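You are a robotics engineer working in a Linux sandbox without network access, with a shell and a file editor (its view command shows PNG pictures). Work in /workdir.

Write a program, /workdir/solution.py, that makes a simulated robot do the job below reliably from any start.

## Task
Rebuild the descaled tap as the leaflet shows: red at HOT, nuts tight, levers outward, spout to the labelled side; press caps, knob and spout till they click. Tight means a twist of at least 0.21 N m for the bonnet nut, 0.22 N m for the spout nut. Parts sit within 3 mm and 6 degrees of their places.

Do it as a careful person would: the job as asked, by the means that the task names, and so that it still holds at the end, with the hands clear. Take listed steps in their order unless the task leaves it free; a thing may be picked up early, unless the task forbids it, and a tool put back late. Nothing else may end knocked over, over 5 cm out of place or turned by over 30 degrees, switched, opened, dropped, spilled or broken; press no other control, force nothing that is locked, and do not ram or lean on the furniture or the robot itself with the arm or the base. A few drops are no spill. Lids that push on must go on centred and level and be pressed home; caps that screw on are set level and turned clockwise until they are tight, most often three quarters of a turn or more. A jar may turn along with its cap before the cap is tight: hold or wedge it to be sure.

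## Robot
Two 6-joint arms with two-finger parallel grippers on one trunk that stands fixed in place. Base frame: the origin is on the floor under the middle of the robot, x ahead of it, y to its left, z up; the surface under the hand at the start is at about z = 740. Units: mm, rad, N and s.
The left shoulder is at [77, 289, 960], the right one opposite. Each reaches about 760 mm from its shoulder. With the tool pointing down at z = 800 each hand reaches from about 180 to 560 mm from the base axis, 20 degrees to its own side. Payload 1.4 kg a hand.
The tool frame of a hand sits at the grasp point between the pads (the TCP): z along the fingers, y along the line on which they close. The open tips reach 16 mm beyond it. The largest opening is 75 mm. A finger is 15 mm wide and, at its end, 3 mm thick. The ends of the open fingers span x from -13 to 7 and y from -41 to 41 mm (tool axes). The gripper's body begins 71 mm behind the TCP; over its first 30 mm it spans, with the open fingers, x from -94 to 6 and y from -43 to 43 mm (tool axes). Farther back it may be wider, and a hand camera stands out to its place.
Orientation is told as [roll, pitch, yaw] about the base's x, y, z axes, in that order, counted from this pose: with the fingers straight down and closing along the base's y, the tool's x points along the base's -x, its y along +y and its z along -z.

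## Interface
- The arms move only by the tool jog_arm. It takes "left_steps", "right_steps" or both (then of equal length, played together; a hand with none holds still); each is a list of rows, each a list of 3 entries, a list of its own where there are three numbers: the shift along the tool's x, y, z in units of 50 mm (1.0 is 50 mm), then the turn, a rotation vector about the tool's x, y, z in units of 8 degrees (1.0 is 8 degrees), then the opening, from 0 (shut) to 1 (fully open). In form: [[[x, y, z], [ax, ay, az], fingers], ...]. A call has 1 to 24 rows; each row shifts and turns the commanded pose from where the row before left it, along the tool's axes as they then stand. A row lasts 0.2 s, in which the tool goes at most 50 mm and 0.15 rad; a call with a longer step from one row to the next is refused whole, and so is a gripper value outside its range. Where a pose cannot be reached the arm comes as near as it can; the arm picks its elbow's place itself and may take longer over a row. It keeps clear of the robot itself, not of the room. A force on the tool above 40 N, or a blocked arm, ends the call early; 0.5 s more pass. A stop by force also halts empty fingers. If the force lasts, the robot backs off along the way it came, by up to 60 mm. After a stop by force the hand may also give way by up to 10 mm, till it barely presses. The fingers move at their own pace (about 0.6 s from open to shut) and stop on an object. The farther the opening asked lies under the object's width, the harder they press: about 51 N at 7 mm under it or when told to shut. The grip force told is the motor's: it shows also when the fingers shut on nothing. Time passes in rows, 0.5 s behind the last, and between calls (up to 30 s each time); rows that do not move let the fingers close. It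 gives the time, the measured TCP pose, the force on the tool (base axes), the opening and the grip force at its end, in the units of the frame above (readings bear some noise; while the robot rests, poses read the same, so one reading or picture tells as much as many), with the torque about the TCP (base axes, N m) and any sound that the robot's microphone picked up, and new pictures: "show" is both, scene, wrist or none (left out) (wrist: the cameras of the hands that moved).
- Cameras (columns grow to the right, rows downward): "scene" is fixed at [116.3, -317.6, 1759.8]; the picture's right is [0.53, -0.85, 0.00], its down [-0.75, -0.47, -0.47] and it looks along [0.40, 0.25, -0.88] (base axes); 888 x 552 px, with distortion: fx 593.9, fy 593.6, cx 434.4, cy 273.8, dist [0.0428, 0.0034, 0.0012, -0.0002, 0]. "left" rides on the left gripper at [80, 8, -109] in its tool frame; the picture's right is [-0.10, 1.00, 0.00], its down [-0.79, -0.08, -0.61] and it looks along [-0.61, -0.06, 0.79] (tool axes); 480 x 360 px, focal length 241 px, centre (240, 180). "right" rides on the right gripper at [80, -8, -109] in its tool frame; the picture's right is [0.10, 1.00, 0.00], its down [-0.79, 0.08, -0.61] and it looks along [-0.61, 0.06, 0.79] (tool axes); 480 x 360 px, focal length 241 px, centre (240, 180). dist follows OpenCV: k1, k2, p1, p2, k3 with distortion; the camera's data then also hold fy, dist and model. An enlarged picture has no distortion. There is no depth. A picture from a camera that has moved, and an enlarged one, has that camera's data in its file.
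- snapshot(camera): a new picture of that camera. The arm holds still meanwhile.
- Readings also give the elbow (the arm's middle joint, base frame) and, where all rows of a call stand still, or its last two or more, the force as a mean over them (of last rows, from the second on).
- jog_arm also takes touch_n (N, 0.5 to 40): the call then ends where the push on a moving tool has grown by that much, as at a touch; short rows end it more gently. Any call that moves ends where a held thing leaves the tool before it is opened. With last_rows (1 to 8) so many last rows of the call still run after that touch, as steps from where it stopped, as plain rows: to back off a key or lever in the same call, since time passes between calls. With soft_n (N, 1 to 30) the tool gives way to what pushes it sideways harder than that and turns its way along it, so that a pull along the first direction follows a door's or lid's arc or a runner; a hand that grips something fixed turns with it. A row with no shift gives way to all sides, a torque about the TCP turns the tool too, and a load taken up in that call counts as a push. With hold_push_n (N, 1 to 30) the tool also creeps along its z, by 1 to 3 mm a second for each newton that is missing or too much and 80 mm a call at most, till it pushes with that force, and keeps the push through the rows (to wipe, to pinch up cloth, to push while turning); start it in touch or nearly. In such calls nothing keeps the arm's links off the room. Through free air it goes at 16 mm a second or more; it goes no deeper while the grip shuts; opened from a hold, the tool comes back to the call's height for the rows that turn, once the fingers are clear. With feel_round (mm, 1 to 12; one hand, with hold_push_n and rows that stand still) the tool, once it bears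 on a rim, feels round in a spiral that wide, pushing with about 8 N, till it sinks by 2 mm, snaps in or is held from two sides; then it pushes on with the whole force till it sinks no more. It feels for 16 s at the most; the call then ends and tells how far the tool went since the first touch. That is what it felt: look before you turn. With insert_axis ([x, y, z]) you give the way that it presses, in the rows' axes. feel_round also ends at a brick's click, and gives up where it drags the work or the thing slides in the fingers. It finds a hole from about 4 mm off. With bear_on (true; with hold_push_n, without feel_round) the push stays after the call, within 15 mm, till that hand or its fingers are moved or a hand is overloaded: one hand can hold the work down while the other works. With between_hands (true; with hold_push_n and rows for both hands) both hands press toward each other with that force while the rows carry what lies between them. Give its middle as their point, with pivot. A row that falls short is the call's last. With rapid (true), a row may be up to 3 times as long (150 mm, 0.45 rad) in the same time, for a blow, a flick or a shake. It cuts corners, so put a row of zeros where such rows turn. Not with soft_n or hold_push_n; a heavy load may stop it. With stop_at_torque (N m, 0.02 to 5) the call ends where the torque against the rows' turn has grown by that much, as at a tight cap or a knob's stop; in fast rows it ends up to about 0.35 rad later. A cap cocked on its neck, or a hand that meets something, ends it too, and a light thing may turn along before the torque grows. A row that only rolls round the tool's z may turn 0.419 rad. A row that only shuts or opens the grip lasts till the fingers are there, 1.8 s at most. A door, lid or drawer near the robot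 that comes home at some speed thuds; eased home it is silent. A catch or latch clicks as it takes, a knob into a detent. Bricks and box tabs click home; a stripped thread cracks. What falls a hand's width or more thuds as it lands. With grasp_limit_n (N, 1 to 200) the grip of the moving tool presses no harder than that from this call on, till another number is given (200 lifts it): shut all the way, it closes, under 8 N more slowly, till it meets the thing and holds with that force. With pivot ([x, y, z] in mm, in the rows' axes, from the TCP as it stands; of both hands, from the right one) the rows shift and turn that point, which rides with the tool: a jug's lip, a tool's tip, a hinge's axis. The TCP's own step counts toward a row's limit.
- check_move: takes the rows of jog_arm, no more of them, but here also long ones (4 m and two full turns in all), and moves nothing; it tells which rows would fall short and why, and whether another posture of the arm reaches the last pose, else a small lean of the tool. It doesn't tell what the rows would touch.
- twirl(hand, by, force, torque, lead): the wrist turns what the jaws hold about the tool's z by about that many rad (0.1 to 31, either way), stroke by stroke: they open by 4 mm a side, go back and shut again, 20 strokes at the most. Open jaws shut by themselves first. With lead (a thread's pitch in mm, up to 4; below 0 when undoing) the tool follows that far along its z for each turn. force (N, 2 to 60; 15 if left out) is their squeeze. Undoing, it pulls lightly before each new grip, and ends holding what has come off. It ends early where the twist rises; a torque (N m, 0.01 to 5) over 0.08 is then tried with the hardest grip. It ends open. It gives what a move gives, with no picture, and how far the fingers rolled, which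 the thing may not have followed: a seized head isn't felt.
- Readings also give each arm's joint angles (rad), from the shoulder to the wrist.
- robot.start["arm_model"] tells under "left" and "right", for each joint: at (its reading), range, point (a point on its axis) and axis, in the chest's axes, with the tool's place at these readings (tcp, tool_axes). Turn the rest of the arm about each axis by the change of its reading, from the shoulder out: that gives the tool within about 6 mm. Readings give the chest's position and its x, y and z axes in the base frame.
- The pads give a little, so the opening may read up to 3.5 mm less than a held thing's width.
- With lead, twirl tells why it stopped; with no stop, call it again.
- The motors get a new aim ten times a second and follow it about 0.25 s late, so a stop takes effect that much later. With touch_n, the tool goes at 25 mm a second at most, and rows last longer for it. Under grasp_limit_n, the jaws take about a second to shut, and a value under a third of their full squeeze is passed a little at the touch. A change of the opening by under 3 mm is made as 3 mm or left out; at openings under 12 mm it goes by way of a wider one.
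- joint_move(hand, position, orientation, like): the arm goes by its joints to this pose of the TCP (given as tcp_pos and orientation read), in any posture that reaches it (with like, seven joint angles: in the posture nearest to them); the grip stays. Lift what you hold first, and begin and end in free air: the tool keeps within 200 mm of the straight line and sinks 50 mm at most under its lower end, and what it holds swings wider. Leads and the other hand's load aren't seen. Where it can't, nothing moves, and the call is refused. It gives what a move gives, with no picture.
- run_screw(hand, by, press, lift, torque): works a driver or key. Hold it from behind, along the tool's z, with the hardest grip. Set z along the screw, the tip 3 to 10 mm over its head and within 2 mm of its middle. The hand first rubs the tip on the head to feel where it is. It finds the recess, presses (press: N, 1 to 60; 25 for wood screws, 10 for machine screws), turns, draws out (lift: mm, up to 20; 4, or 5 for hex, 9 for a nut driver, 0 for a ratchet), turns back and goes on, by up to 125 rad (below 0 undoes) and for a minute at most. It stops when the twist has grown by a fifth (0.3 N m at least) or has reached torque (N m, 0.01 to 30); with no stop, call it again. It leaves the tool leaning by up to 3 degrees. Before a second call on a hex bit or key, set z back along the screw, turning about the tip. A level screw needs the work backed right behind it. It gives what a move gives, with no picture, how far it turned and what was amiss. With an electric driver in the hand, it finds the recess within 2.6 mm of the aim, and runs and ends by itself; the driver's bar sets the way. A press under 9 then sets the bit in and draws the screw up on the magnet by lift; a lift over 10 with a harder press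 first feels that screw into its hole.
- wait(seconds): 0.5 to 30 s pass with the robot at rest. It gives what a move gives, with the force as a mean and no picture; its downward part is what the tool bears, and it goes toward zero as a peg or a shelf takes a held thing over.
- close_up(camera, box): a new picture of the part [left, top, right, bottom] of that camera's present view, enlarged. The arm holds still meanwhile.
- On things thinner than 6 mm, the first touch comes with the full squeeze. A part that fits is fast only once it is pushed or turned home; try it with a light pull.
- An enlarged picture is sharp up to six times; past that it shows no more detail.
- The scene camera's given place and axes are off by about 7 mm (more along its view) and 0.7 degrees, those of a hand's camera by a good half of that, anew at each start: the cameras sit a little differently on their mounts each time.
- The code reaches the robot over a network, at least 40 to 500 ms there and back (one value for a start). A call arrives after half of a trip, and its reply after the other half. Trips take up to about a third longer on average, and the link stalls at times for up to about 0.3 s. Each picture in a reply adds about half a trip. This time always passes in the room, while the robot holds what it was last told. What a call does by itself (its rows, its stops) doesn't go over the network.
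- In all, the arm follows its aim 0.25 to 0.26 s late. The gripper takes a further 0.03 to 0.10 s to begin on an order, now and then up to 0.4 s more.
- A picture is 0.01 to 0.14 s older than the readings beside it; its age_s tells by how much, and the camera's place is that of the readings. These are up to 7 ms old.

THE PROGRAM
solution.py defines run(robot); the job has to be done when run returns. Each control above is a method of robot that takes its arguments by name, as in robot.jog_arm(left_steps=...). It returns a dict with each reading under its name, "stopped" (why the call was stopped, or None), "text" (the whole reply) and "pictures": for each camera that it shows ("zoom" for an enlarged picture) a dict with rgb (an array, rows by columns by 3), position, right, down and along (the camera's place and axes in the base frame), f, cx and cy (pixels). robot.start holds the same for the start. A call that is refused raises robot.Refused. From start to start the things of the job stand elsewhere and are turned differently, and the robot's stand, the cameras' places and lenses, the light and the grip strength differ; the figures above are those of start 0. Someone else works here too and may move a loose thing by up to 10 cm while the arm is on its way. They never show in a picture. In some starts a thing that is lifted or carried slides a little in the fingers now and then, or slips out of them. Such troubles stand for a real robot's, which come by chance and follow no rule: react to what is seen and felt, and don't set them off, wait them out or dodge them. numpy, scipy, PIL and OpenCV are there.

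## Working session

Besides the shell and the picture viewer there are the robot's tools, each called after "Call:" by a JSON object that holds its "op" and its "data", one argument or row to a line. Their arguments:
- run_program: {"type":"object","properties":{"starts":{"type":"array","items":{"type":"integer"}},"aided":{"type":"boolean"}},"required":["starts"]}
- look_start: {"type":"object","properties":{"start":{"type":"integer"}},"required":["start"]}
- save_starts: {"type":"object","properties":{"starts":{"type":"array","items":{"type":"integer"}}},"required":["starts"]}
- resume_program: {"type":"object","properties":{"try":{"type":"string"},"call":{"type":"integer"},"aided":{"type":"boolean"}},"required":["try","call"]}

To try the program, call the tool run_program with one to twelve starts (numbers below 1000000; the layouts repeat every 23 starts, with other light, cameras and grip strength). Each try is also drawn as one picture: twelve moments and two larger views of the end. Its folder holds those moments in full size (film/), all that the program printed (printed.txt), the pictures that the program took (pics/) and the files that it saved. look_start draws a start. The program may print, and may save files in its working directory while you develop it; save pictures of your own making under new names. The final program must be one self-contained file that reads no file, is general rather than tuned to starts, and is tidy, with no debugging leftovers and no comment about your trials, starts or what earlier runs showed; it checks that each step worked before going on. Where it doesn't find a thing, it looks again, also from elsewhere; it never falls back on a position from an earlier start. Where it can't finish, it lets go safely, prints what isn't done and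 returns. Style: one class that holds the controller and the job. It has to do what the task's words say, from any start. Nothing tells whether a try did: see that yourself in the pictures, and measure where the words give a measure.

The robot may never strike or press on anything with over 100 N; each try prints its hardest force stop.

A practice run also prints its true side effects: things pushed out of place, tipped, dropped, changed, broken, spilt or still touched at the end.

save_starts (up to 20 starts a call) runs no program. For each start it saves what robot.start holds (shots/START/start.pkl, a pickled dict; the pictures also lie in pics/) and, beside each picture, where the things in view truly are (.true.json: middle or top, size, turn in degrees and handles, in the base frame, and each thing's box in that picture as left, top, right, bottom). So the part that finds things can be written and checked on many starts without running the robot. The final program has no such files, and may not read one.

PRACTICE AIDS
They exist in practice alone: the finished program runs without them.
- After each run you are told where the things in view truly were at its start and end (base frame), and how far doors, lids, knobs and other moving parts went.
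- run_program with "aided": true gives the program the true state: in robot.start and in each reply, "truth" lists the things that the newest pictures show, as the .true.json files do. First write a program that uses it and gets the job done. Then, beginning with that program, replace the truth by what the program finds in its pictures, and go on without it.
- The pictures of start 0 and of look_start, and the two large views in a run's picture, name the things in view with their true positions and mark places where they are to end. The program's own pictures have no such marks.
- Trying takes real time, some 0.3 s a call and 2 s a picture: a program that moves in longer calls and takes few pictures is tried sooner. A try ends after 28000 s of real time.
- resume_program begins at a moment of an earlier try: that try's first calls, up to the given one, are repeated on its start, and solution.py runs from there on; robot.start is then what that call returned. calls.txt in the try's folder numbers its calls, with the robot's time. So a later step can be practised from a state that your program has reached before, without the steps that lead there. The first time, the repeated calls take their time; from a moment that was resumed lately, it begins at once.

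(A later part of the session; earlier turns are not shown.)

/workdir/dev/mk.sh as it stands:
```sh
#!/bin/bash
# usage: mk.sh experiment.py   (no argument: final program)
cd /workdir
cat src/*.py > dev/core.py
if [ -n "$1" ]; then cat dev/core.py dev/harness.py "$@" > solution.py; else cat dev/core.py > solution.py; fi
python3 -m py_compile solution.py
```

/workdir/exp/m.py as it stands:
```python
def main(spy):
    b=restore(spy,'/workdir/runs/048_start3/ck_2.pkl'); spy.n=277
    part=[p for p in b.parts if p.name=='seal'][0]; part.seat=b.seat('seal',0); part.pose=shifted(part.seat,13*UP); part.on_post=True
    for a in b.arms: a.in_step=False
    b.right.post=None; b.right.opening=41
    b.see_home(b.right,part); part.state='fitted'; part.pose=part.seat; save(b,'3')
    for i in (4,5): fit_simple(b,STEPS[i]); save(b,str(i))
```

```bash
cd /workdir && cat src/p_plan.py
```

```text
    # -------------------------------------------------------------------------------------------------------- planning

    def bodies(self, without=None):
        """All that stands on the table."""
        fixtures = [body for body in (self.tap, self.rack) if body]
        return fixtures + [part for part in self.parts if part is not without and part.state not in ('lost', 'held')]

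    def obstacles(self, without=None):
        return np.vstack([np.zeros(3)] + [skin(body) for body in self.bodies(without)])

    def gap(self, pose, obstacles, narrow, wide):
        """How near the hand at a pose comes to the obstacles or, with its camera or its body, to the table."""
        near = obstacles[np.abs(obstacles[:, :2] - pose[:2, 3]).max(1) < 230]
        return min(gripper_gap(apply(inverse(pose), near), narrow, wide),
                   apply(pose, CAMERA_BODY)[2] - CAMERA_RADIUS - TABLE, apply(pose, HEEL)[:, 2].min() - TABLE)

    def raised(self, arm, pose, height):
        """The pose at a greater height; drawn toward the shoulder or leaning more, if the reach calls for that."""
        pose = shifted(pose, max(height - pose[2, 3], 0) * UP)
        inward = unit((arm.points[0] - pose[:3, 3]) * [1, 1, 0])
        for amount in range(30):
            for pull, lean in (8, 0), (0, 2 * DEG), (8, 2 * DEG):
                eased = motion(amount * np.r_[pull * inward, lean * np.cross(UP, inward)], pose[:3, 3]) @ pose
                if self.solve(arm, eased) is not None:
                    return eased
        raise Setback('a pose is out of reach')

    def clearance(self, arm):
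        """A test of whether the hand, with what it holds, keeps well away from everything at a pose."""
        obstacles = self.obstacles()
        tree = cKDTree(obstacles)
        load = skin(Record(pose=arm.held.grip, solids=arm.held.solids))[::3] if arm.held else FINGERTIP[None]

        def clear(pose):
            points = apply(pose, load)
            return min(points[:, 2].min() - TABLE, tree.query(points, distance_upper_bound=50)[0].min()) > TRAVEL_GAP \
                and self.gap(pose, obstacles, 0, max(arm.width, arm.opening)) > TRAVEL_GAP

        return clear

    def travel(self, arm, goal):
        """Goes up, across and down to a pose, just high enough to clear everything."""
        start, clear, arm.post = self.tool(arm), self.clearance(arm), None
        for height in np.arange(min(start[2, 3], goal[2, 3]), max(start[2, 3], goal[2, 3]) + 330, 20):
            first, last = self.raised(arm, start, height), self.raised(arm, goal, max(height, goal[2, 3] + 30 * bool(arm.held)))
            rise = self.line(arm, start, first, 18, arm.q)
            over = self.solve(arm, last)
            across = np.linspace(rise[-1], over, int(np.abs(over - rise[-1]).max() / 0.06) + 2)
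            if all(clear(self.tool(arm, q)) for q in across):
                break
        self.expect(self.follow(arm, [*rise, *across, *self.line(arm, last, goal, 18, over)]))

    def roads(self, arm, goal):
        """Level ways for the tool to a pose, as lists of poses that keep the held part just off the table.  Those that
        pass over the least come first.  They stay between the table's front and the far one of their ends."""
        end, obstacles = self.solve(arm, self.raised(arm, goal, 0)), self.obstacles()[::3]
        poses = [self.tool(arm, q) for q in np.linspace(arm.q, end, int(np.abs(end - arm.q).max() / 0.025) + 2)]
        load = skin(Record(pose=arm.held.grip, solids=arm.held.solids))
        poses = [shifted(pose, (TABLE + TRAVEL_GAP + 5 - apply(pose, load)[:, 2].min()) * UP) for pose in poses]
        track = np.array([apply(pose, FINGERTIP) for pose in poses])
        bulge = np.outer(np.sin(np.linspace(0, np.pi, len(track))), np.cross(UP, track[-1] - track[0]))
        roads = []
        for aside in np.linspace(-0.7, 0.7, 29)[:, None, None] * bulge:
            x, y, _ = (track + aside).T
            tops = np.where(np.hypot(x[:, None] - obstacles[:, 0], y[:, None] - obstacles[:, 1]) < 48, obstacles[:, 2], 0).max(1)
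            if not aside.any() or min(track[:, 0].min(), self.tap.pose[0, 3] - 160) <= x.min() and x.max() <= track[:, 0].max():
                exposure = (np.maximum(tops[1:] - TABLE, 0) + TRAVEL_GAP) @ np.hypot(np.diff(x), np.diff(y))
                roads.append((-exposure, [shifted(pose, by) for pose, by in zip(poses, aside)]))
        return [road for _, road in best_first(roads)]

    def carry(self, arm, goal):
        """Takes the held part to a pose of the tool slowly and low, round things rather than over them, so that it has not
        far to fall.  Where there is no such way, it goes over the top."""
        clear, arm.post = self.clearance(arm), None
        for road in self.roads(arm, goal)[:4]:
            heights = np.array([next((z for z in range(0, 300, 6) if clear(shifted(pose, z * UP))), 300) for pose in road])
            heights = heights + [pose[2, 3] for pose in road]
            heights[[0, -1]] = np.maximum(heights[[0, -1]], [self.tool(arm)[2, 3], goal[2, 3] + 15])
            stations = np.arange(len(road))
            heights = (heights - 14 * np.abs(stations[:, None] - stations)).max(1)
            road = [shifted(pose, (height - pose[2, 3]) * UP) for pose, height in zip(road, heights)]
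            try:
                path = self.lines(arm, [*road, goal], 22)
            except Setback:
                continue
            if all(clear(pose) for pose in road):
                OUT.setdefault('roads', []).append((self.robot.n, arm.held.name, np.array([apply(self.tool(arm, q), arm.held.grip[:3, 3]) for q in path])))  # DEV
                return self.expect(self.follow(arm, path))
        print('    no low road')  # DEV
        self.travel(arm, goal)

    @staticmethod
    def expect(stopped):
        if stopped:
            raise Setback(f'the arm stopped: {stopped}')

    def park(self, arm):
        """Takes an arm out of the scene camera's view."""
        if arm.post != 'parked':
            self.travel(arm, frame([230, arm.side * 500, TABLE + 250], leaning(0, arm.side * 0.8)))
            arm.post = 'parked'

    def stand_by(self, arm):
        """Takes an arm to where it leaves room for the other one and watches the tap from the side."""
        if arm.post != 'watching':
            self.set_fingers(arm, 75)
            self.travel(arm, shifted(frame(self.tap.pose[:3, 3], leaning(30 * DEG, -arm.side * 55 * DEG)),
                                     [-165, arm.side * 235, 215]))
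            arm.post = 'watching'

    def make_room(self, arm, point):
        """Gets the other arm out of the way of one that is to work at a point."""
        other = self.other(arm)
        if (point[1] - self.tap.pose[1, 3]) * other.side > 0:
            self.park(other)
        elif other.post != 'parked':
            self.stand_by(other)

    @staticmethod
    def grip_pose(part, pose, tilt, yaw):
        """The tool's pose when it holds a part that stands at pose."""
        short = 6 * max(0.0, 1 - tilt / (45 * DEG)) * np.array([np.cos(yaw), np.sin(yaw), 0])
        return frame(apply(pose, part.kind.hold) - short, leaning(tilt, yaw)) @ frame(-FINGERTIP)

    def grips(self, part, pose, seated=False, strains=None):
        """The ways to hold a part at a pose, by the name of the grip: for each the cost, the arm and the tool's pose.
        A part can be carried from one pose to another with a grip of the same name."""
        point, obstacles = apply(pose, part.kind.hold), self.obstacles(part)
        aside = np.linalg.norm(obstacles[:, :2] - point[:2], axis=1)
        obstacles = obstacles[(aside > 27) | ((aside > 14) & (obstacles[:, 2] > point[2]))]
        screwed = seated and 'nut' in part.name
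        bow = skin(Record(pose=pose, solids=part.solids[2:])) if part.name == 'spout' else np.zeros((1, 3))
        lifts = (0, 25, part.kind.gates[0] - part.kind.seat + 25 if seated else 50)
        found, strains = {}, {} if strains is None else strains
        for arm in [self.right] if screwed else self.arms:
            heading = bearing(point - arm.points[0])
            if norm((point - arm.points[0])[:2]) > 720:
                continue
            if part.kind.period and not screwed:
                yaws = bearing(pose[:3, 0]) + part.kind.headings
            else:
                yaws = heading + np.arange(-75, 76, 15) * DEG
            for tilt in part.kind.tilts:
                for index, yaw in enumerate(yaws):
                    swing = wrap(yaw - heading - screwed * STROKE / 2)
                    grip, place = self.grip_pose(part, pose, tilt, yaw), (arm.name, tilt, round(swing, 3))
                    if place not in strains:
                        poses = [shifted(grip, lift * UP) for lift in lifts] + [spin(-STROKE, point) @ grip] * screwed
                        strains[place] = np.inf if abs(swing) > 2 else self.strain(arm, poses, obstacles, part.kind, bow)
                        if strains[place] < np.inf and not seated and part.name not in RACKED:
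                            strains[place] += self.blindness(arm, grip, obstacles)
                    cost = strains[place] + swing ** 2 + (tilt / (30 * DEG) - 0.5) ** 2
                    name = arm.name, round(tilt / DEG), index if part.kind.keyed else 0
                    if cost < found.get(name, (np.inf,))[0]:
                        found[name] = cost, arm, grip
        return found

    @staticmethod
    def jaws(part, pose, grip):
        """What the fingers find of a part at a pose: its width, their opening for it, and the point between them."""
        length = part.solids[0].high[2]
        if abs(grip[:3, 1] @ pose[:3, 2]) > 0.7:
            return Record(width=length, opening=length + SPARE, hold=length / 2 * UP)
        return part.kind

    def turning_grips(self, part, pose):
        """The ways to hold a fallen part, at a pose, so that it can be carried or given a quarter turn.  Near the table
        the hand leans by 12 degrees less than a full quarter turn calls for; the part then drops into place.  Held by its
        ends, it can only be carried."""
        body, tipped, obstacles = Record(pose=pose, solids=part.solids), tipping(pose), self.obstacles(part)
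        floor, heading = skin(body)[:, 2].min() + min(1.5, part.kind.width / 10), bearing(pose[:3, 2])
        if tipped % 180:
            ways = [(heading, tipped, 0), (heading + np.pi, -tipped, 0)]
            ways += [(heading + side * np.pi / 2, 0, side) for side in (1, -1) if part.name not in SOFT]
        else:
            ways = [(bearing(pose[:3, 0]) + yaw * DEG, tipped, 0) for yaw in range(30, 390, 60 if part.kind.period else 20)]
        found = {}
        for arm, (yaw, pitch, ends), tilt in product(self.arms, ways, (-34, -10, 8, 26, 56)):
            rotation = leaning(min(tilt, 44) * DEG, yaw)
            jaws = self.jaws(part, pose, rotation)
            point = apply(pose, jaws.hold if ends else jaws.hold + 7 * UP)
            swing = wrap(yaw - bearing(point - arm.points[0]))
            if abs(swing) > 2 or norm((point - arm.points[0])[:2]) > 720:
                continue
            grip = frame(point, rotation) @ frame(-PAD)
            rise = floor - apply(grip, TIP_CORNERS)[:, 2].min()
            grip = shifted(grip, (rise if ends else max(rise, 0)) * UP)
            cost = self.strain(arm, [grip, shifted(grip, 40 * UP)], obstacles, jaws) + swing ** 2 / 2 + 4 * abs(ends)
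            name = arm.name, (tilt + pitch) % 360, ends
            if cost < found.get(name, (np.inf,))[0]:
                found[name] = cost + self.blindness(arm, grip, obstacles), arm, grip
        return found

    @staticmethod
    def blindness(arm, grip, obstacles):
        """What it costs that obstacles hide the fingertips' goal from the hand's camera on the way down to a grip."""
        offsets = obstacles - apply(grip, FINGERTIP)
        offsets = offsets[(np.abs(offsets).max(1) < 150) & (offsets[:, 2] > 0)]
        rays = unit((grip @ arm.mount)[:3, 3] - apply(grip, FINGERTIP) + np.outer([0, 40], UP))
        return 5 * sum((np.linalg.norm(np.cross(offsets, ray), axis=1) < 6).any() for ray in rays)

    def strain(self, arm, poses, obstacles, kind, carried=np.zeros((1, 3))):
        """How awkward it is for an arm to work at these poses.  Carried obstacles count at the first one only."""
        q, elbow, room = None, np.inf, np.inf
        for pose in poses:
            q = self.solve(arm, pose, q)
            if q is None:
                return np.inf
            elbow, room = min(elbow, q[2]), min(room, (np.minimum(q - arm.limits[:, 0], arm.limits[:, 1] - q)).min())
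        gap = min(self.gap(poses[0], carried, kind.width, kind.opening),
                  *(self.gap(pose, obstacles, kind.width, kind.opening) for pose in poses))
        if gap < 1 or elbow < STRAIGHTEST_ELBOW + 0.08 or room < 0.15:
            return np.inf
        return (max(0.0, 12 - gap) / 4) ** 2 + (max(0.0, 0.95 - elbow) / 0.25) ** 2 + (max(0.0, 0.4 - room) / 0.2) ** 2

    @staticmethod
    def best_carry(taking, onward):
        """The cheapest of the grips at a pose with which there is a way onward: its cost and its name."""
        return min(((taking[name][0] + onward[name][0], name) for name in taking if name in onward), default=(np.inf, None))

    def free_spots(self, part):
        """Places where a part can be put down, the roomiest first: in front of the tap and, for a fallen one, also farther
        to the sides."""
        obstacles, chosen = self.obstacles(part), []
        tree = cKDTree(obstacles[obstacles[:, 2] < TABLE + 200, :2])
        for count, right, left in [(3, -90, 181), (6, -330, 361)][:1 + bool(tipping(part.pose))]:
            spots = np.array([[x, y, 0] for x in range(-150, -99, 15) for y in range(right, left, 15)]) + self.tap.pose[:3, 3]
            for spot in spots[np.argsort(0.05 * np.abs(spots[:, 1]) - np.minimum(tree.query(spots[:, :2])[0], 75))]:
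                if len(chosen) < count and all(norm(spot - other) > 40 for other in chosen):
                    chosen.append(spot)
        return chosen, tree

    def stops(self, part):
        """The poses in which a part can be left on the table on its way, each with the grips that it allows."""
        (spots, tree), fallen, stops = self.free_spots(part), tipping(part.pose), []
        for spot in spots:
            poses = [resting(spot, yaw) for yaw in np.arange(0, part.kind.period or 0.1, 15 * DEG) if part.name not in RACKED]
            if fallen:
                poses += [resting(spot, yaw * DEG, *min(FALLEN[part.name].items())) @ frame(-part.kind.hold / 2)
                          for yaw in range(0, 360, 30)]
            strains = {}
            for pose in poses:
                if tree.query(skin(Record(pose=pose, solids=part.solids))[:, :2])[0].min() > 15:
                    stops.append((pose, {**({} if tipping(pose) else self.grips(part, pose, strains=strains)),
                                         **(self.turning_grips(part, pose) if fallen else {})}))
        return stops

    def plan(self, part):
        """How to take a part to its seat or, if one grip cannot do that, to the first stop on its way there.  Returns the
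        tool's pose for taking it, and its route: the arm, the tool's pose at the end, and the stop or None.  Grips that
        have been tried count as worse."""
        taking = self.turning_grips(part, part.pose) if tipping(part.pose) else self.grips(part, part.pose)
        taking = {name: (cost + 3 * part.tried.count(name), arm, grip) for name, (cost, arm, grip) in taking.items()}
        onward = {name: (*grip, None) for name, grip in self.grips(part, part.seat, True).items()
                  if part.name in RACKED or name[1] < 56 or not tipping(part.pose)}
        if self.best_carry(taking, onward)[0] > RELAY_COST:
            for stop, grips in self.stops(part) * 3:
                rest = self.best_carry(grips, onward)[0] + RELAY_COST
                for name, (cost, arm, grip) in grips.items():
                    if cost + rest < onward.get(name, (np.inf,))[0]:
                        onward[name] = cost + rest, arm, grip, stop
        name = self.best_carry(taking, onward)[1]
        if name is None:
            return None, None
        part.tried.append(name)
        return taking[name][2], onward[name][1:]
```

```bash
cd /workdir && cat src/p_survey.py; cat exp/lib.py exp/e4.py exp/full.py exp/seal.py
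```

```text
    # --------------------------------------------------------------------------------------------------------- finding

    def overlook(self, arm, point, back=100, swing=0.0, tilt=12 * DEG):
        """Takes a hand high over the table, to where its camera looks down on a point."""
        offset = (point - arm.points[0]) * [1, 1, 0]
        yaw = bearing(offset) + swing
        position = point - min(back, norm(offset) - 250) * np.array([np.cos(yaw), np.sin(yaw), 0])
        arm.opening = 75
        self.travel(arm, self.raised(arm, frame([*position[:2], TABLE + OVERHEAD + 60 * (tilt - 12 * DEG)], leaning(tilt, yaw)), 0))

    def find_fixture(self, arm, name, solids, turns):
        """Looks for a large thing all over the work area, then checks it close up.  Returns it as a body, or None."""
        view, others, leads = self.look(arm), self.grippers() + self.bodies()[:1], []
        level, grid = [9, 9, 0.01, 1e-4, 1e-4, 0.05], shifts(both_ways(AHEAD, 130, 4), both_ways(LEFT, 80, 4))
        for y in range(-300, 301, 150):
            body = Record(name=name, pose=frame([520, y, TABLE]), solids=solids)
            body.pose = search([view], body, grid, turns, 2, others)[1]
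            share = refine([view], body, np.zeros(3), level, others)
            whole = len(outline(view, [body], others)) / len(outline(view, [body], margin=-9999))
            if not self.tap or norm(body.pose[:2, 3] - self.tap.pose[:2, 3]) > 170:
                leads.append((share * min(1.0, whole / 0.6), body))
        for _, body in best_first(leads)[:2]:
            view = self.look(arm, body.pose[:3, 3] + 30 * UP, 280)
            refine([view], body, np.zeros(3), level, others)
            share = refine([view], Record(**vars(body)), np.zeros(3), [9, 9, 9, 0.02, 0.02, 0.02], others)
            print('    fixture', np.array([f[0] for f in leads]), body.pose[:3, 3], round(bearing(body.pose[:3, 0]) / DEG, 1), '%.2f' % share)  # DEV
            if share > 0.58:
                return body
        return None

    def find_tap(self):
        for arm in self.arms:
            self.park(arm)
        for arm in None, self.right, self.left:
            if arm:
                self.overlook(arm, np.array([520.0, 0, TABLE]), 200)
            self.tap = self.find_fixture(arm, 'tap', tap_solids(), both_ways(UP, 25 * DEG, 3 * DEG))
            if arm:
                self.park(arm)
            if self.tap:
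                return
        raise Setback('the tap cannot be found')

    def sight_tap(self, arm):
        """Calibrates an arm by one more picture of the tap.  Returns the view, or None."""
        view = self.look(arm)
        if not arm.fingers_seen:
            arm.fingers_seen = self.locate_fingers(arm, [view])
            view.pose = self.camera(arm)
        information = self.locate_camera(view, len(arm.sightings) < 2)
        if information is None:
            return None
        self.calibrate(arm, view, information)
        return view

    def calibrate_from_above(self, arm):
        """Also reads which side is HOT, from the colours of the labels."""
        self.park(self.other(arm))
        for back, swing in (190, 0), (130, 25), (230, -20), (150, -10), (210, 15):
            if len(arm.sightings) < 3:
                self.overlook(arm, self.tap.pose[:3, 3], back, swing * DEG)
                view = self.sight_tap(arm)
                for side in (1, -1) if view else ():
                    label = segment([-58, side * 58, 11.5], [-58, side * 94, 11.5])[:, :3]
                    self.hot_side += side * warmth(view, apply(self.tap.pose, np.vstack([label, label + 10 * UP])))
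        if len(arm.sightings) < 2 or not arm.fingers_seen:
            raise Setback(f'the {arm.name} hand cannot make out the tap')

    def calibrate_close_by(self, arm):
        self.stand_by(self.other(arm))
        centre, obstacles = self.tap.pose[:3, 3], self.obstacles()
        for tilt, swing, back, height in (10, 20, 90, 130), (20, -20, 70, 120), (30, 0, 50, 110), (15, 15, 130, 100):
            yaw = bearing(centre - arm.points[0]) + swing * DEG
            back = max(back, norm((centre - arm.points[0])[:2]) - 450 - 2 * tilt)
            pose = frame(centre + [-back * np.cos(yaw), -back * np.sin(yaw), height], leaning(tilt * DEG, yaw))
            if self.solve(arm, pose) is not None and self.gap(pose, obstacles, 0, 75) > TRAVEL_GAP:
                self.travel(arm, pose)
                self.sight_tap(arm)

    def scan(self, view, name, places, grid=level_grid(22.5, 1.5), rest=(0, 0)):
        """Where a kind of part may rest in a view, near any of the places.  Returns (quality, colour, pose) for each."""
        kind, solids, others = KINDS[name], SHAPES[name], self.grippers() + self.bodies()[:2]
        racked, lying, found = name in RACKED and not rest[0], rest[0] % 180, []
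        middle, span = self.extent(Record(solids=solids))
        headings = np.arange(0, 2 * np.pi, 14 / span) if lying else [0]
        poses = [resting(-bool(lying) * middle[2] * turn(yaw * UP)[:, 0], yaw, *rest) for yaw in headings]
        leads = []
        for place in places[in_picture(view, project(view, places + 38 * racked * UP), -10)]:
            bodies = [Record(pose=shifted(pose, place), solids=solids[:1]) for pose in poses]
            leads += best_first(search([view], body, grid, UNTURNED, 2, others[3:] * racked) for body in bodies)[:4 // len(places) or 1]
        for score, pose in best_first(leads)[:4]:
            if score < 0.18:
                break
            body = Record(pose=pose, solids=solids)
            if kind.period and not lying:
                body.pose = search([view], body, level_grid(3, 1.5), both_ways(UP, kind.period / 2, 6 * DEG), 2, others)[1]
            lean = 0.02 if name == 'rod' and racked else 0.003
            share = refine([view], body, middle * bool(lying), [5, 5, 2, lean, lean, 0.1 if kind.period or lying else 1e-4], others)
            edges = outline(view, [body], others)
            if len(edges) < max(20, 0.75 * len(outline(view, [body], others[3:] * racked, -9999))):
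                continue
            quality = share + rate(view, edges, np.eye(4)[None], 1)[0]
            if name == 'cartridge':
                red = warmth(view, apply(body.pose, np.outer(np.arange(24, 33), UP))) > 0.3
                found.append((quality, 'red' if red else 'blue', body.pose))
                continue
            seen = tint(view, body, others)
            for colour in ('red', 'blue') if name == 'cap' else (None,):
                found.append((quality - max(0.0, norm(seen - TINTS.get((name, colour), seen)) - 0.35), colour, body.pose))
        return found

    def is_free(self, name, pose):
        """Whether a part at a pose would leave room for what is known to stand on the table."""
        racked = name in RACKED and not tipping(pose)
        taken = np.vstack([skin(body) for body in self.bodies() if not (racked and body is self.rack)])
        points = skin(Record(pose=pose, solids=SHAPES[name][:1]))
        return np.mean(cKDTree(taken[taken[:, 2] < TABLE + 55, :2]).query(points[:, :2])[0] < 5) < 0.4

    def adopt(self, candidates):
        """Gives the lost parts the best of the (quality, colour, pose, name) that rest on a free place."""
        for quality, colour, pose, name in best_first(candidates):
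            lost = [part for part in self.parts if (part.name, part.colour, part.state) == (name, colour, 'lost')]
            if quality > (1.36 if tipping(pose) else 1.2) and lost and self.is_free(name, pose):
                lost[0].pose, lost[0].state = pose, 'loose'
                print('    found', name, colour or '', apply(pose, SHAPES[name][0].high[2] / 2 * UP).round(1), tipping(pose), round(bearing(pose[:3, 0] + pose[:3, 2]) / DEG), '%.2f' % quality)  # DEV

    def inspect(self, arm, candidates, rests):
        """Takes a closer look at the best candidates, to tell how they lie.  Returns what is found there."""
        found, places = [], []
        for quality, _, pose, name in best_first(candidates):
            middle, span = self.extent(Record(solids=SHAPES[name][:1]))
            place = np.r_[apply(pose, middle)[:2], TABLE]
            if quality > 1.0 and len(places) < 3 and all(norm(place - other) > 15 for other in places) and self.is_free(name, pose):
                places.append(place)
                view = self.look(arm, apply(pose, middle), 2 * span if name == 'lever' else span + 40)
                OUT.setdefault('insp', []).append((self.robot.n, name, place, slim(view), self.robot.log[-1]['reply'].get('truth'), [self.tool(a) for a in self.arms]))  # DEV
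                found += [(*entry, name) for rest in rests[name] for entry in self.scan(view, name, place[None], level_grid(12, 0.75), rest)]
        return found

    def lost_names(self, among):
        return sorted({part.name for part in self.parts if part.state == 'lost' and part.name in among})

    def nearer_arm(self, point):
        """The arm that is to look at a point, with the other one out of its way."""
        arm = self.left if point[1] > -40 else self.right
        self.park(self.other(arm))
        return arm

    def survey_rack(self, swing):
        for y in 200, -200:
            if not self.rack:
                point = np.array([550.0, y, TABLE])
                arm = self.nearer_arm(point)
                self.overlook(arm, point, 190, swing, 36 * DEG)
                self.rack = self.find_fixture(arm, 'rack', rack_solids(), both_ways(UP, 90 * DEG, 4 * DEG))
        if not self.rack:
            return
        arm = self.nearer_arm(self.rack.pose[:3, 3])
        self.overlook(arm, self.rack.pose[:3, 3], 200, swing, 40 * DEG)
        views = [self.look(arm, apply(self.rack.pose, point), span)
                 for point, span in (((0, 0, 80), 330), ((0, 55, 50), 170), ((0, -55, 50), 170))]
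        self.match(views, self.rack, level_grid(9, 1.5), UNTURNED, [4, 4, 1.5, 0.002, 0.002, 0.02], self.grippers())
        grid = shifts(both_ways(self.rack.pose[:3, 0], 4.5, 1.5), both_ways(self.rack.pose[:3, 1], 15, 1.5))
        self.adopt([(*entry, name) for view in views for name in self.lost_names(RACKED) if name != 'spout' for entry in
                    self.scan(view, name, apply(self.rack.pose, both_ways(LEFT, 90, 30) + RACKED[name] * UP), grid)])
        if 'spout' in self.lost_names(RACKED):
            self.survey_spout(arm, views[0])

    def survey_spout(self, arm, view):
        """The spout stands somewhere along the rack, and sags a little toward its outlet."""
        spout = self.parts[-1]
        spout.pose, others = self.rack.pose @ frame(RACKED['spout'] * UP, turn(2 * DEG * LEFT)), self.surroundings(spout)
        grid = shifts(both_ways(self.rack.pose[:3, 0], 1.5, 1.5), both_ways(self.rack.pose[:3, 1], 95, 1))
        spout.pose = search([view], spout, grid, both_ways(UP, np.pi, 3 * DEG), 1.5, others)[1]
        views = [self.look(arm, *sight) for sight in self.sights(spout)]
        share = self.match(views[:1], spout, level_grid(14, 0.6), UNTURNED, [2, 2, 0.3, 1e-4, 1e-4, 1e-4], others)
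        print('    spout', apply(inverse(self.rack.pose), spout.pose[:3, 3]), round(share, 2))  # DEV
        if share > 0.6 and self.find_bow(views, spout, others) > 0.3:
            spout.pose = frame(spout.pose[:3, 3], turn(bearing(spout.pose[:3, 0]) * UP) @ turn(2 * DEG * LEFT))
            spout.state = 'loose'

    def survey_table(self, swing, near, fallen):
        """Looks over the table tile by tile for the lost parts; outward from a place, if one is given."""
        rests = {name: [(0, 0)] * (name not in RACKED) + list(FALLEN.get(name, {}).items()) * fallen for name in KINDS}
        rests = {name: ways for name, ways in rests.items() if ways}
        tiles = [np.array([x, y, TABLE]) for row, y in enumerate(range(310, -501, -135))
                 for x in (395, 525, 655)[::(-1) ** row]]
        if near is not None:
            tiles = [np.array([*near[:2], TABLE])] + sorted(tiles, key=lambda tile: norm(tile - near))
        candidates = []
        for tile in tiles:
            if not self.lost_names(rests):
                return
            arm = self.nearer_arm(tile)
            self.overlook(arm, tile, 100, swing)
            view, places = self.look(arm, tile, 200), level_grid(90, 45)[:, :3, 3] + tile
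            OUT.setdefault('tiles', []).append((self.robot.n, tile, slim(view), self.lost_names(rests), self.robot.log[-1]['reply'].get('truth'), [self.tool(a) for a in self.arms]))  # DEV
            found = [(*entry, name) for name in self.lost_names(rests) for rest in rests[name]
                     for entry in self.scan(view, name, places, rest=rest)]
            candidates += self.inspect(arm, found, rests) if fallen else found
            if near is not None:
                self.adopt([candidate for candidate in candidates if candidate[0] > 1.45])
        self.adopt(candidates)

    def find_lost(self, near=None):
        for swing in 0, 0.4, -0.4:
            if self.lost_names(RACKED):
                self.survey_rack(swing)
            self.survey_table(swing, near, near is not None or swing < 0)
def slim(v): return Record(**{k:x for k,x in vars(v).items() if k not in('image','maps','rgb')})
_look=TapBuilder.look
def _counted(self,*a):
    v=_look(self,*a); v.pic=OUT['pics']=OUT.get('pics',-1)+1; v.n=self.robot.n; return v
TapBuilder.look=_counted
NOTES=[]
def _note(self,tag,views,bodies,others,share):
    for v in views:
        k=len(NOTES); e=outline(v,bodies,others)
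        NOTES.append(dict(k=k,tag=tag,n=self.robot.n,name=getattr(bodies[-1],'name','tap'),share=share,view=slim(v),edges=e[:,:3].astype('f'),poses=[(getattr(x,'name','tap'),x.pose.copy()) for x in bodies],
            arms=[(self.tool(a),a.width) for a in self.arms]))
TapBuilder.note=_note; OUT['notes']=NOTES
def save(b,tag):
    st=dict(n=b.robot.n,arms=[{k:v for k,v in vars(a).items() if k!='held'} for a in b.arms],held=[None if a.held is None else [p is a.held for p in b.parts].index(True) for a in b.arms],
      parts=[{**{k:v for k,v in vars(p).items() if k not in('solids','kind')},'route':p.route and (p.route[0].name,*p.route[1:])} for p in b.parts],tap=b.tap.pose,rack=b.rack and b.rack.pose,
      rest={k:v for k,v in vars(b).items() if k not in('robot','arms','left','right','parts','tap','rack','carry') and not callable(v)},start={k:v for k,v in b.robot.start.items()})
    pickle.dump(st,open('ck_%s.pkl'%tag,'wb')); print('== checkpoint',tag,'call',b.robot.n,'t',b.robot.last['t'])
def restore(spy,path):
    st=pickle.load(open(path,'rb')); now=spy.start; spy.n=st.get('n',0); spy.start=st['start']; b=TapBuilder(spy); vars(b).update(st['rest']); b.tap=Record(name='tap',pose=st['tap'],solids=tap_solids()); b.rack=Record(name='rack',pose=st['rack'],solids=rack_solids())
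    b.parts=[Record(**{'on_post':p['state']=='fitted','jammed':False,'route':None,'tried':[],'sag':0.0,'width':KINDS[p['name']].width,**p},solids=SHAPES[p['name']],kind=KINDS[p['name']]) for p in st['parts']]
    for p in b.parts:
        if p.route: p.route=(getattr(b,p.route[0]),*p.route[1:])
        if p.seat is not None:
            p.seat=p.seat.copy(); p.seat[2,3]=TABLE+p.kind.seat
            if p.state=='fitted' and p.name not in ('lever','rod','knob','spout'): p.pose=p.seat
    for a,d,h in zip(b.arms,st['arms'],st['held']): vars(a).update(d); a.held=None if h is None else b.parts[h]
    if 'left_tcp_pos' in now:
        for a in b.arms: b.read(a,now)
    return b
def snap(b,a,p,t,span=70):
    at=apply(p.seat,b.extent(p)[0]) if p.name not in SOFT else p.seat[:3,3]*[1,1,0]+[0,0,TABLE+76]
    for e in (a,b.other(a)): OUT.setdefault('v',[]).append((p.name+' '+t,slim(b.look(e,at,span))))
def fit_simple(b,step): b.fit(*step); print('askew',b.straighten())
def main(spy):
    TapBuilder(spy).run()
def main(spy):
    b=TapBuilder(spy); b.prepare(); k0=int(abs(spy.start['left_tcp_pos'][0])*10)%4; res=[]
    for trial in range(8):
        if spy.last['t']>1900: break
        v='BCDE'[(trial+k0)%4]; part=b.choose('seal',None,b.seat('seal',0)); b.fetch(part); arm,grip,_=part.route
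        if v=='D': part.kind=Record(**{**vars(KINDS['seal']),'gates':(82.5,),'entry':0.5})
        b.insert(arm,grip); part.kind=KINDS['seal']
        if v=='E':
            b.set_fingers(arm,21); b.dip(arm,4.5); b.lift(arm,10); b.sight_held(arm,7)
            for attempt in range(4):
                part.on_post=False; b.line_up(arm,80); b.dip(arm,part.pose[2,3]-TABLE-79); b.sight_held(arm,7); part.on_post=True
                if b.off_centre(part)<0.9: break
                b.lift(arm,10); b.sight_held(arm,7)
            print('   tip over bottom',apply(arm.seen,FINGERTIP)[2]-part.pose[2,3])
        off=b.off_centre(part); h=b.height(part)-14
        for o in {'B':[],'C':[20.5],'D':[],'E':[25.5]}[v]: b.set_fingers(arm,o)
        b.set_fingers(arm,41); pose=part.pose
        part.solids,part.state,arm.held=SHAPES['seal'],'loose',None
        b.lift(arm,40); seen=b.sight_placed(arm,part,15); t=[x for x in spy.log[-1]['reply']['truth'] if 'seal' in x['name']]
        print('%s:%s/%s'%(v,t[0]['tilt'] if t else '?',int(t[0]['centre'][2])-820 if t else '?')+('' if seen else '!')); print('  RES',v,off,h,t,seen,lean_of(part.pose)/DEG)
        if not seen: break
        if tipping(part.pose): b.unhook(part)
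        else:
            a,g=b.best_grip(part,part.pose); b.grasp(a,part,shifted(g,4*UP)); part.on_post=False; b.lift(a); b.set_aside(a)
        part.tried=[]
```

```bash
cd /workdir && cat dev/moved.py dev/tt.py dev/go.sh; python3 dev/moved.py 055; grep -h "no low road" runs/055_*/trace.txt | sort | uniq -c
```

```text
import pickle,glob,sys,re,numpy as np
for r in sorted(glob.glob('/workdir/runs/'+sys.argv[1]+'*')):
    P=pickle.load(open(r+'/log.pkl','rb')); L=P['log']; T=open(r+'/trace.txt').read()
    picks=[(int(n),name) for name,n in re.findall(r'## (.*?) (?:left|right).* call (\d+)',T)]
    seen={}; out=[]
    for e in [dict(n=0,reply=P['start'])]+L:
        for x in e['reply'].get('truth') or []:
            c=np.array(x['centre']); k=x['name']
            if c[2]>765: continue
            old=seen.setdefault(k,[])
            if not any(np.linalg.norm(c[:2]-o[:2])<12 for o in old):
                old.append(c); cap={'trim ring':3}.get(k,2 if k in('seat washer','valve bell','tap lever','bonnet nut') else 1)
                cur=[p for p in picks if p[0]<=e['n']]
                if len(old)>cap and not(cur and cur[-1][1].split()[-1] in k and e['n']-cur[-1][0]>8): out.append('%s@%d(%d,%d) during %s+%d'%(k,e['n'],c[0],c[1],cur and cur[-1][1],e['n']-(cur[-1][0] if cur else 0)))
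    print(r[-7:],out)
import pickle,sys
L=pickle.load(open('/workdir/runs/'+sys.argv[1]+'/log.pkl','rb')); lo,hi=int(sys.argv[3]),int(sys.argv[4]); last=None
for e in L['log']:
    if lo<=e['n']<=hi:
        r=e['reply']; t=[x for x in (r.get('truth') or []) if sys.argv[2] in x['name']]
        s=(r.get('left_width'),r.get('right_width'),[([int(c) for c in x['centre']],x.get('tilt'),x.get('yaw')) for x in t])
        if e['name'] in('jog_arm','joint_move') or s[2]!=(last or s)[2]: print(e['n'],e['name'][:3],*s)
        last=s
#!/bin/bash
# go.sh RUN TAG FIRST LAST
cd /workdir
cat > exp/m.py <<X
def main(spy):
    b=restore(spy,'/workdir/runs/$1/ck_$2.pkl')
    for i in range($3,$4):
        fit_simple(b,STEPS[i]); save(b,str(i))
X
dev/mk.sh exp/lib.py exp/e4.py exp/m.py && grep "== checkpoint $2 " runs/$1/printed.txt
start46 []
start47 []
start48 []
start49 []
start50 []
start51 []
start52 []
start53 []
start54 []
start55 []
start56 []
start57 ['valve bell@101(374,-158) during []+101']
```

```bash
cd /workdir && cat runs/055_start57/printed.txt | tail -20; python3 dev/tt.py 055_start57 bell 60 110 | cut -c1-200; grep -n "^##\|^==\|\[[0-9]*\] " runs/055_start57/trace.txt | head -30; sed -n 60,105p runs/055_start57/calls.txt | cut -c1-120
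```

```text
Traceback (most recent call last): | File "solution.py", line 2279, in run | File "solution.py", line 2332, in main | File "solution.py", line 1779, in line_up | File "solution.py", line 818, in settle | File "solution.py", line 801, in pulse | File "solution.py", line 1058, in expect | <run_path>.Setback: the arm stopped: stopped in row 4 (left hand): the held thing left the
calls 152 sim t 381.8 real 515 cpu 76
61 jog 75.1 75.1 [([407, -206, 761], 0, -93.0), ([471, -435, 761], 0, -103.0)]
63 jog 75.1 75.1 [([407, -206, 761], 0, -93.0), ([471, -435, 761], 0, -103.0)]
65 jog 75.1 75.1 [([407, -206, 761], 0, -93.0), ([471, -435, 761], 0, -103.0)]
67 jog 75.1 75.1 [([407, -206, 761], 0, -93.0), ([471, -435, 761], 0, -103.0)]
69 jog 75.1 75.1 [([407, -206, 761], 0, -93.0), ([471, -435, 761], 0, -103.0)]
71 jog 75.1 75.1 [([407, -206, 761], 0, -93.0), ([471, -435, 761], 0, -103.0)]
73 jog 75.1 75.1 [([407, -206, 761], 0, -93.0), ([471, -435, 761], 0, -103.0)]
75 jog 75.1 75.1 [([407, -206, 761], 0, -93.0), ([471, -435, 761], 0, -103.0)]
77 jog 75.1 75.1 [([407, -206, 761], 0, -93.0), ([471, -435, 761], 0, -103.0)]
79 jog 75.1 75.1 [([407, -206, 761], 0, -93.0), ([471, -435, 761], 0, -103.0)]
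81 jog 75.1 75.1 [([407, -206, 761], 0, -93.0), ([471, -435, 761], 0, -103.0)]
82 jog 75.1 75.1 [([407, -206, 761], 0, -93.0), ([471, -435, 761], 0, -103.0)]
83 jog 75.1 75.1 [([407, -206, 761], 0, -93.0), ([471, -435, 761], 0, -103.0)]
84 jog 75.1 75.1 [([407, -206, 761], 0, -93.0), ([471, -435, 761], 0, -103.0)]
85 jog 75.1 75.1 [([407, -206, 761], 0, -93.0), ([471, -435, 761], 0, -103.0)]
87 jog 75.1 75.1 [([407, -206, 761], 0, -93.0), ([471, -435, 761], 0, -103.0)]
89 jog 75.1 75.1 [([407, -206, 761], 0, -93.0), ([471, -435, 761], 0, -103.0)]
91 jog 75.1 75.1 [([407, -206, 761], 0, -93.0), ([471, -435, 761], 0, -103.0)]
93 jog 75.1 75.1 [([407, -206, 761], 0, -93.0), ([471, -435, 761], 0, -103.0)]
94 jog 75.1 75.1 [([407, -206, 761], 0, -93.0), ([471, -435, 761], 0, -103.0)]
95 jog 75.1 75.1 [([407, -206, 761], 0, -93.0), ([471, -435, 761], 0, -103.0)]
97 jog 75.1 75.1 [([407, -206, 761], 0, -93.0), ([471, -435, 761], 0, -103.0)]
99 jog 75.1 75.1 [([407, -206, 761], 0, -93.0), ([471, -435, 761], 0, -103.0)]
101 jog 75.1 75.1 [([374, -158, 761], 0, -92.0), ([471, -435, 761], 0, -103.0)]
103 jog 75.1 75.1 [([374, -158, 761], 0, -92.0), ([471, -435, 761], 0, -103.0)]
104 jog 75.1 75.1 [([374, -158, 761], 0, -92.0), ([471, -435, 761], 0, -103.0)]
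105 joi 75.1 75.1 [([374, -158, 761], 0, -92.0), ([471, -435, 761], 0, -103.0)]
106 jog 41.0 75.1 [([374, -158, 761], 0, -92.0), ([471, -435, 761], 0, -103.0)]
108 jog 41.0 75.1 [([374, -158, 761], 0, -92.0), ([471, -435, 761], 0, -103.0)]
110 jog 41.0 75.1 [([374, -158, 761], 0, -92.0), ([471, -435, 761], 0, -103.0)]
38:== checkpoint cal call 102 t 298.8
39:## seal left  tipped 0 ('left', 38, 0) yaw -20 -41 call 102
44:   [114] jog_arm stopped in row 1 (left hand): the held thing left the tool; the commanded pose is now the measured one []
63:   [152] jog_arm stopped in row 4 (left hand): the held thing left the tool; the commanded pose is now the measured one []
60 173.0 s close_up
61 179.7 s jog_arm
62 179.8 s close_up
63 185.9 s jog_arm
64 186.0 s close_up
65 192.6 s jog_arm
66 192.8 s close_up
67 200.2 s jog_arm
68 200.3 s close_up
69 205.8 s jog_arm
70 205.9 s close_up
71 213.2 s jog_arm
72 213.4 s close_up
73 219.9 s jog_arm
74 220.0 s close_up
75 225.8 s jog_arm
76 226.0 s close_up
77 232.7 s jog_arm
78 232.8 s close_up
79 239.3 s jog_arm
80 239.4 s close_up
81 243.4 s jog_arm
82 247.1 s jog_arm
83 250.6 s jog_arm
84 255.1 s jog_arm
85 259.6 s jog_arm
86 259.7 s snapshot
87 265.2 s jog_arm
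88 265.4 s snapshot
89 269.4 s jog_arm
90 269.5 s snapshot
91 273.4 s jog_arm
92 273.6 s snapshot
93 275.1 s jog_arm
94 280.4 s jog_arm
95 285.3 s jog_arm
96 285.5 s snapshot
97 290.9 s jog_arm
98 291.0 s snapshot
99 294.9 s jog_arm
100 295.1 s snapshot
101 298.8 s jog_arm
102 298.9 s snapshot
103 303.4 s jog_arm
104 308.7 s jog_arm
105 309.6 s joint_move
```

```bash
cd /workdir && ls runs/055_start57 | head -20; python3 - <<'E'
import pickle
L=pickle.load(open('runs/055_start57/log.pkl','rb'))
for e in L['log']:
    if 93<=e['n']<=118 and 'left_tcp_pos' in e['reply']:
        r=e['reply']; print(e['n'],e['name'],r['right_tcp_pos'],r['right_contact_force'],r['left_tcp_pos'],r['left_width'],r['stopped'])
E
sed -n 36,66p runs/055_start57/trace.txt | cut -c1-200
```

```text
calls.txt
ck_cal.pkl
film
film.png
log.pkl
pics
printed.txt
solution.py
trace.txt
93 jog_arm [359.4, -340.2, 962.4] [0.1, 0.4, -0.3] [403.4, -52.7, 846.5] 75.1 None
94 jog_arm [359.4, -340.1, 962.3] [0.0, 0.1, 0.2] [351.2, 128.4, 965.3] 75.1 None
95 jog_arm [457.1, -162.2, 872.4] [0.1, 0.3, 0.4] [351.3, 128.5, 965.3] 75.1 None
97 jog_arm [449.2, -102.0, 862.8] [0.5, 0.3, 0.3] [351.4, 128.7, 965.3] 75.1 None
99 jog_arm [473.8, -115.0, 852.6] [1.4, 1.0, 0.3] [351.5, 128.8, 965.3] 75.1 None
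101 jog_arm [424.1, -177.2, 844.7] [0.3, 0.5, 0.5] [351.5, 128.8, 965.3] 75.1 None
103 jog_arm [424.1, -177.4, 844.7] [0.8, 0.2, 0.1] [351.6, 128.9, 965.3] 75.1 None
104 jog_arm [359.4, -337.6, 961.0] [-0.6, 2.1, 0.1] [351.6, 128.9, 965.2] 75.1 None
105 joint_move [359.4, -337.7, 961.0] [-1.4, 1.4, -0.7] [351.5, 128.7, 965.3] 75.1 None
106 jog_arm [359.5, -338.0, 961.1] [-0.5, 2.0, -0.9] [436.8, 160.3, 805.2] 41.0 None
108 jog_arm [359.5, -338.1, 961.1] [-1.6, 0.7, -0.6] [435.7, 161.0, 775.9] 41.0 None
110 jog_arm [359.6, -338.3, 961.1] [-0.8, 1.3, -0.2] [438.0, 161.4, 768.4] 41.0 None
112 jog_arm [359.7, -338.4, 961.1] [-0.7, 1.7, -0.1] [438.2, 161.1, 767.2] 41.0 None
113 jog_arm [359.7, -338.5, 961.1] [-0.5, 0.6, -0.5] [438.2, 161.1, 766.0] 41.0 None
114 jog_arm [359.7, -338.6, 961.1] [-0.9, 0.5, -0.3] [438.5, 161.4, 766.3] 15.9 stopped in row 1 (left hand): the held thing left the tool; the commanded pose is now the measured one
115 joint_move [359.7, -338.3, 961.3] [-0.1, 0.3, -0.6] [438.2, 161.1, 765.9] 15.9 None
116 jog_arm [359.7, -338.3, 961.3] [-0.8, -0.3, -0.1] [441.5, 160.2, 794.3] 15.9 None
117 jog_arm [359.7, -338.3, 961.3] [0.2, 0.2, -0.1] [366.1, 23.0, 799.0] 15.9 None
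118 jog_arm [359.7, -338.4, 961.2] [-0.1, 0.1, 0.7] [414.0, -70.7, 797.3] 15.9 None
    tap seen 0.76 [-0.48  1.62  0.05]
    tap seen 0.67 [0.04 0.81 0.27]
== checkpoint cal call 102 t 298.8
## seal left  tipped 0 ('left', 38, 0) yaw -20 -41 call 102
    take 1 [447.01 163.11 740.15] [-1.95 -1.13 38.67  0.11  0.57 -0.66]
    take 0.35 [446.38 163.4  739.17] [-2.37 -0.67 10.67  0.29  0.91 -0.52]
    take 0.07 [446.61 163.55 739.61] [-0.22 -0.64  2.75  0.08  0.3  -0.06]
    settled [-0.28 -0.55  0.3   0.32  0.31 -0.2 ]
   [114] jog_arm stopped in row 1 (left hand): the held thing left the tool; the commanded pose is now the measured one []
    width 15.9 5.8
    held cam [-1.86 -1.3   0.55] grip change [ 0.54 -0.46  0.69 -0.03  0.07 -0.  ] [0.88]
    line_up 80 h 21.9 [  1.37   4.02 -17.94   0.65   0.82   0.13]
    held cam [ 0.    0.99 -1.24] grip change [-0.1   0.21  0.51  0.23 -0.82 -0.  ] [0.92]
    line_up 80 h 0.7 [-0.26 -2.29  3.28 -1.66  1.34 -0.01]
    held cam [-1.25 -0.37 -0.6 ] grip change [ 0.15 -0.12  0.33  0.62 -0.06 -0.  ] [0.84]
    line_up 80 h 5.9 [ 1.22  1.18  0.   -1.68  0.7   0.11]
    held cam [-1.1  -0.4  -0.87] grip change [ 0.06 -0.04 -0.18 -1.06 -1.04  0.  ] [0.9]
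    line_up 80 h 5.7 [-0.03 -0.02  0.   -1.16  2.25  0.11]
      dip lead 27 left 3.1 [-1.1  1.   1.1]
      dip lead 31 left 2.1 [-3.2  4.   2.3]
      dip lead 35 left 1.6 [-3.4  3.2  2.1]
    held cam [-0.65 -0.41  0.75] grip change [-0.11  0.11  0.1  -0.14  0.23 -0.  ] [0.89]
    gate 80 at -0.1 [-0.42  0.4   0.    1.92 -0.99 -0.  ]
      dip lead 27 left 4.5 [-2.6  0.6  0.6]
      dip lead 31 left 1.0 [-1.5  2.4  1.4]
    held cam [-0.1   1.1  -3.02] grip change [ 1.42  1.29  6.26 -0.24 -0.78 -0.  ] [0.51 0.41]
    line_up 80 h -1.2 [ 4.04 -6.57  5.2  -2.32  1.16  0.08]
   [152] jog_arm stopped in row 4 (left hand): the held thing left the tool; the commanded pose is now the measured one []
Traceback (most recent call last):
  File "solution.py", line 2279, in run
    try: main(spy)
```

```bash
cd /workdir && ls runs | sed 's/_start.*//' | uniq -c | tr '\n' ' '; for r in runs/05[0-4]_*; do awk -v r=$r '/^## seal/{f=1} /^## washer/{f=0} f&&/gate 80/{g=$0} f&&/placed/&&g{print substr(r,6), g, "->", $0; g=""}' $r/trace.txt 2>/dev/null; done | tr -s ' ' | cut -c1-170
```

```text
      1 040       1 041       1 042       1 043       1 044       1 045       1 046       1 047       6 048       1 049       6 050       6 051       6 053      12 054      12 055 051_start1 gate 80 at -3.2 [-0.58 -0.48 0. -0.5 1.17 0. ] -> placed [-0.63 -0.42 0.31 -1.36 0.9 0. ] [0.62 0.95]
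051_start3 gate 80 at -3.5 [-0.2 0.65 0. 0.71 0.65 0. ] -> placed [-0.38 0.61 0.26 1.59 1. 47.94] [0.97]
051_start9 gate 80 at -3.9 [ 0.28 -0.03 0. -1.02 1.51 0. ] -> placed [ -0.55 0.65 0.18 0.17 0.91 118.66] [0.91]
054_start23 gate 80 at 0.3 [ 0.38 -0.12 0. 1.17 0.42 0. ] -> placed [ 0.16 -0.19 11.05 13.01 -2.56 20.91] [0.88 0. ]
054_start24 gate 80 at -0.1 [ 0.38 0.12 0. 0.06 -0.48 0. ] -> placed [ 0.46 -0.08 12.42 1.82 1.61 21.37] [0.9 0. ]
054_start25 gate 80 at -0.3 [ 0.29 -0.27 0. 0.06 -1.34 0. ] -> placed [ 0.15 -0.36 11.83 -7.05 -3.32 23.52] [0.86 0. ]
054_start26 gate 80 at -0.0 [-0.75 -0.21 0. -0.24 -0.28 0. ] -> placed [-0.37 0.29 11.95 8.52 -0.16 22.08] [0.88 0. ]
054_start27 gate 80 at 0.2 [ 0.42 0.1 0. 1.04 -0.03 0. ] -> placed [-0.13 0.19 10.45 20.69 5.46 19.7 ] [0.87 0. ]
054_start28 gate 80 at -0.3 [-0.21 0.53 0. 0.43 -0.93 0. ] -> placed [ -0.14 -0.02 11.09 -11.49 -7.58 24.06] [0.87 0. ]
054_start29 gate 80 at 0.2 [0.13 0.07 0. 0.32 1.29 0. ] -> placed [ 0.23 0.19 12.67 -4.42 -1.33 23.15] [0.88 0. ]
054_start30 gate 80 at -0.1 [-0.16 -0.21 0. -0.06 0.56 0. ] -> placed [-0.23 0.02 11.42 13.99 0.62 23.44] [0.88 0. ]
054_start31 gate 80 at 0.4 [ 0.7 0.3 0. -0.44 0.71 0. ] -> placed [ 0.09 -0.34 10.59 -19.17 -3.28 24.78] [0.89 0. ]
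054_start32 gate 80 at -0.1 [-0.2 0.17 0. 0.48 0.89 0. ] -> placed [-0.08 0.24 12.01 6.54 -1.31 21.71] [0.87 0. ]
054_start33 gate 80 at -0.2 [ 0.43 -0.22 0. 0.86 0.57 0. ] -> placed [-0.13 -0.01 10.16 17.71 12.27 23.95] [0.82 0. ]
054_start34 gate 80 at -0.2 [-0.41 -0.1 0. 0.05 0.12 -0. ] -> placed [ -0.41 -0.1 13.84 0.05 0.12 -40.53] [0.33 0.45 0.49 0.44 0.32 0.34 0. ]
```

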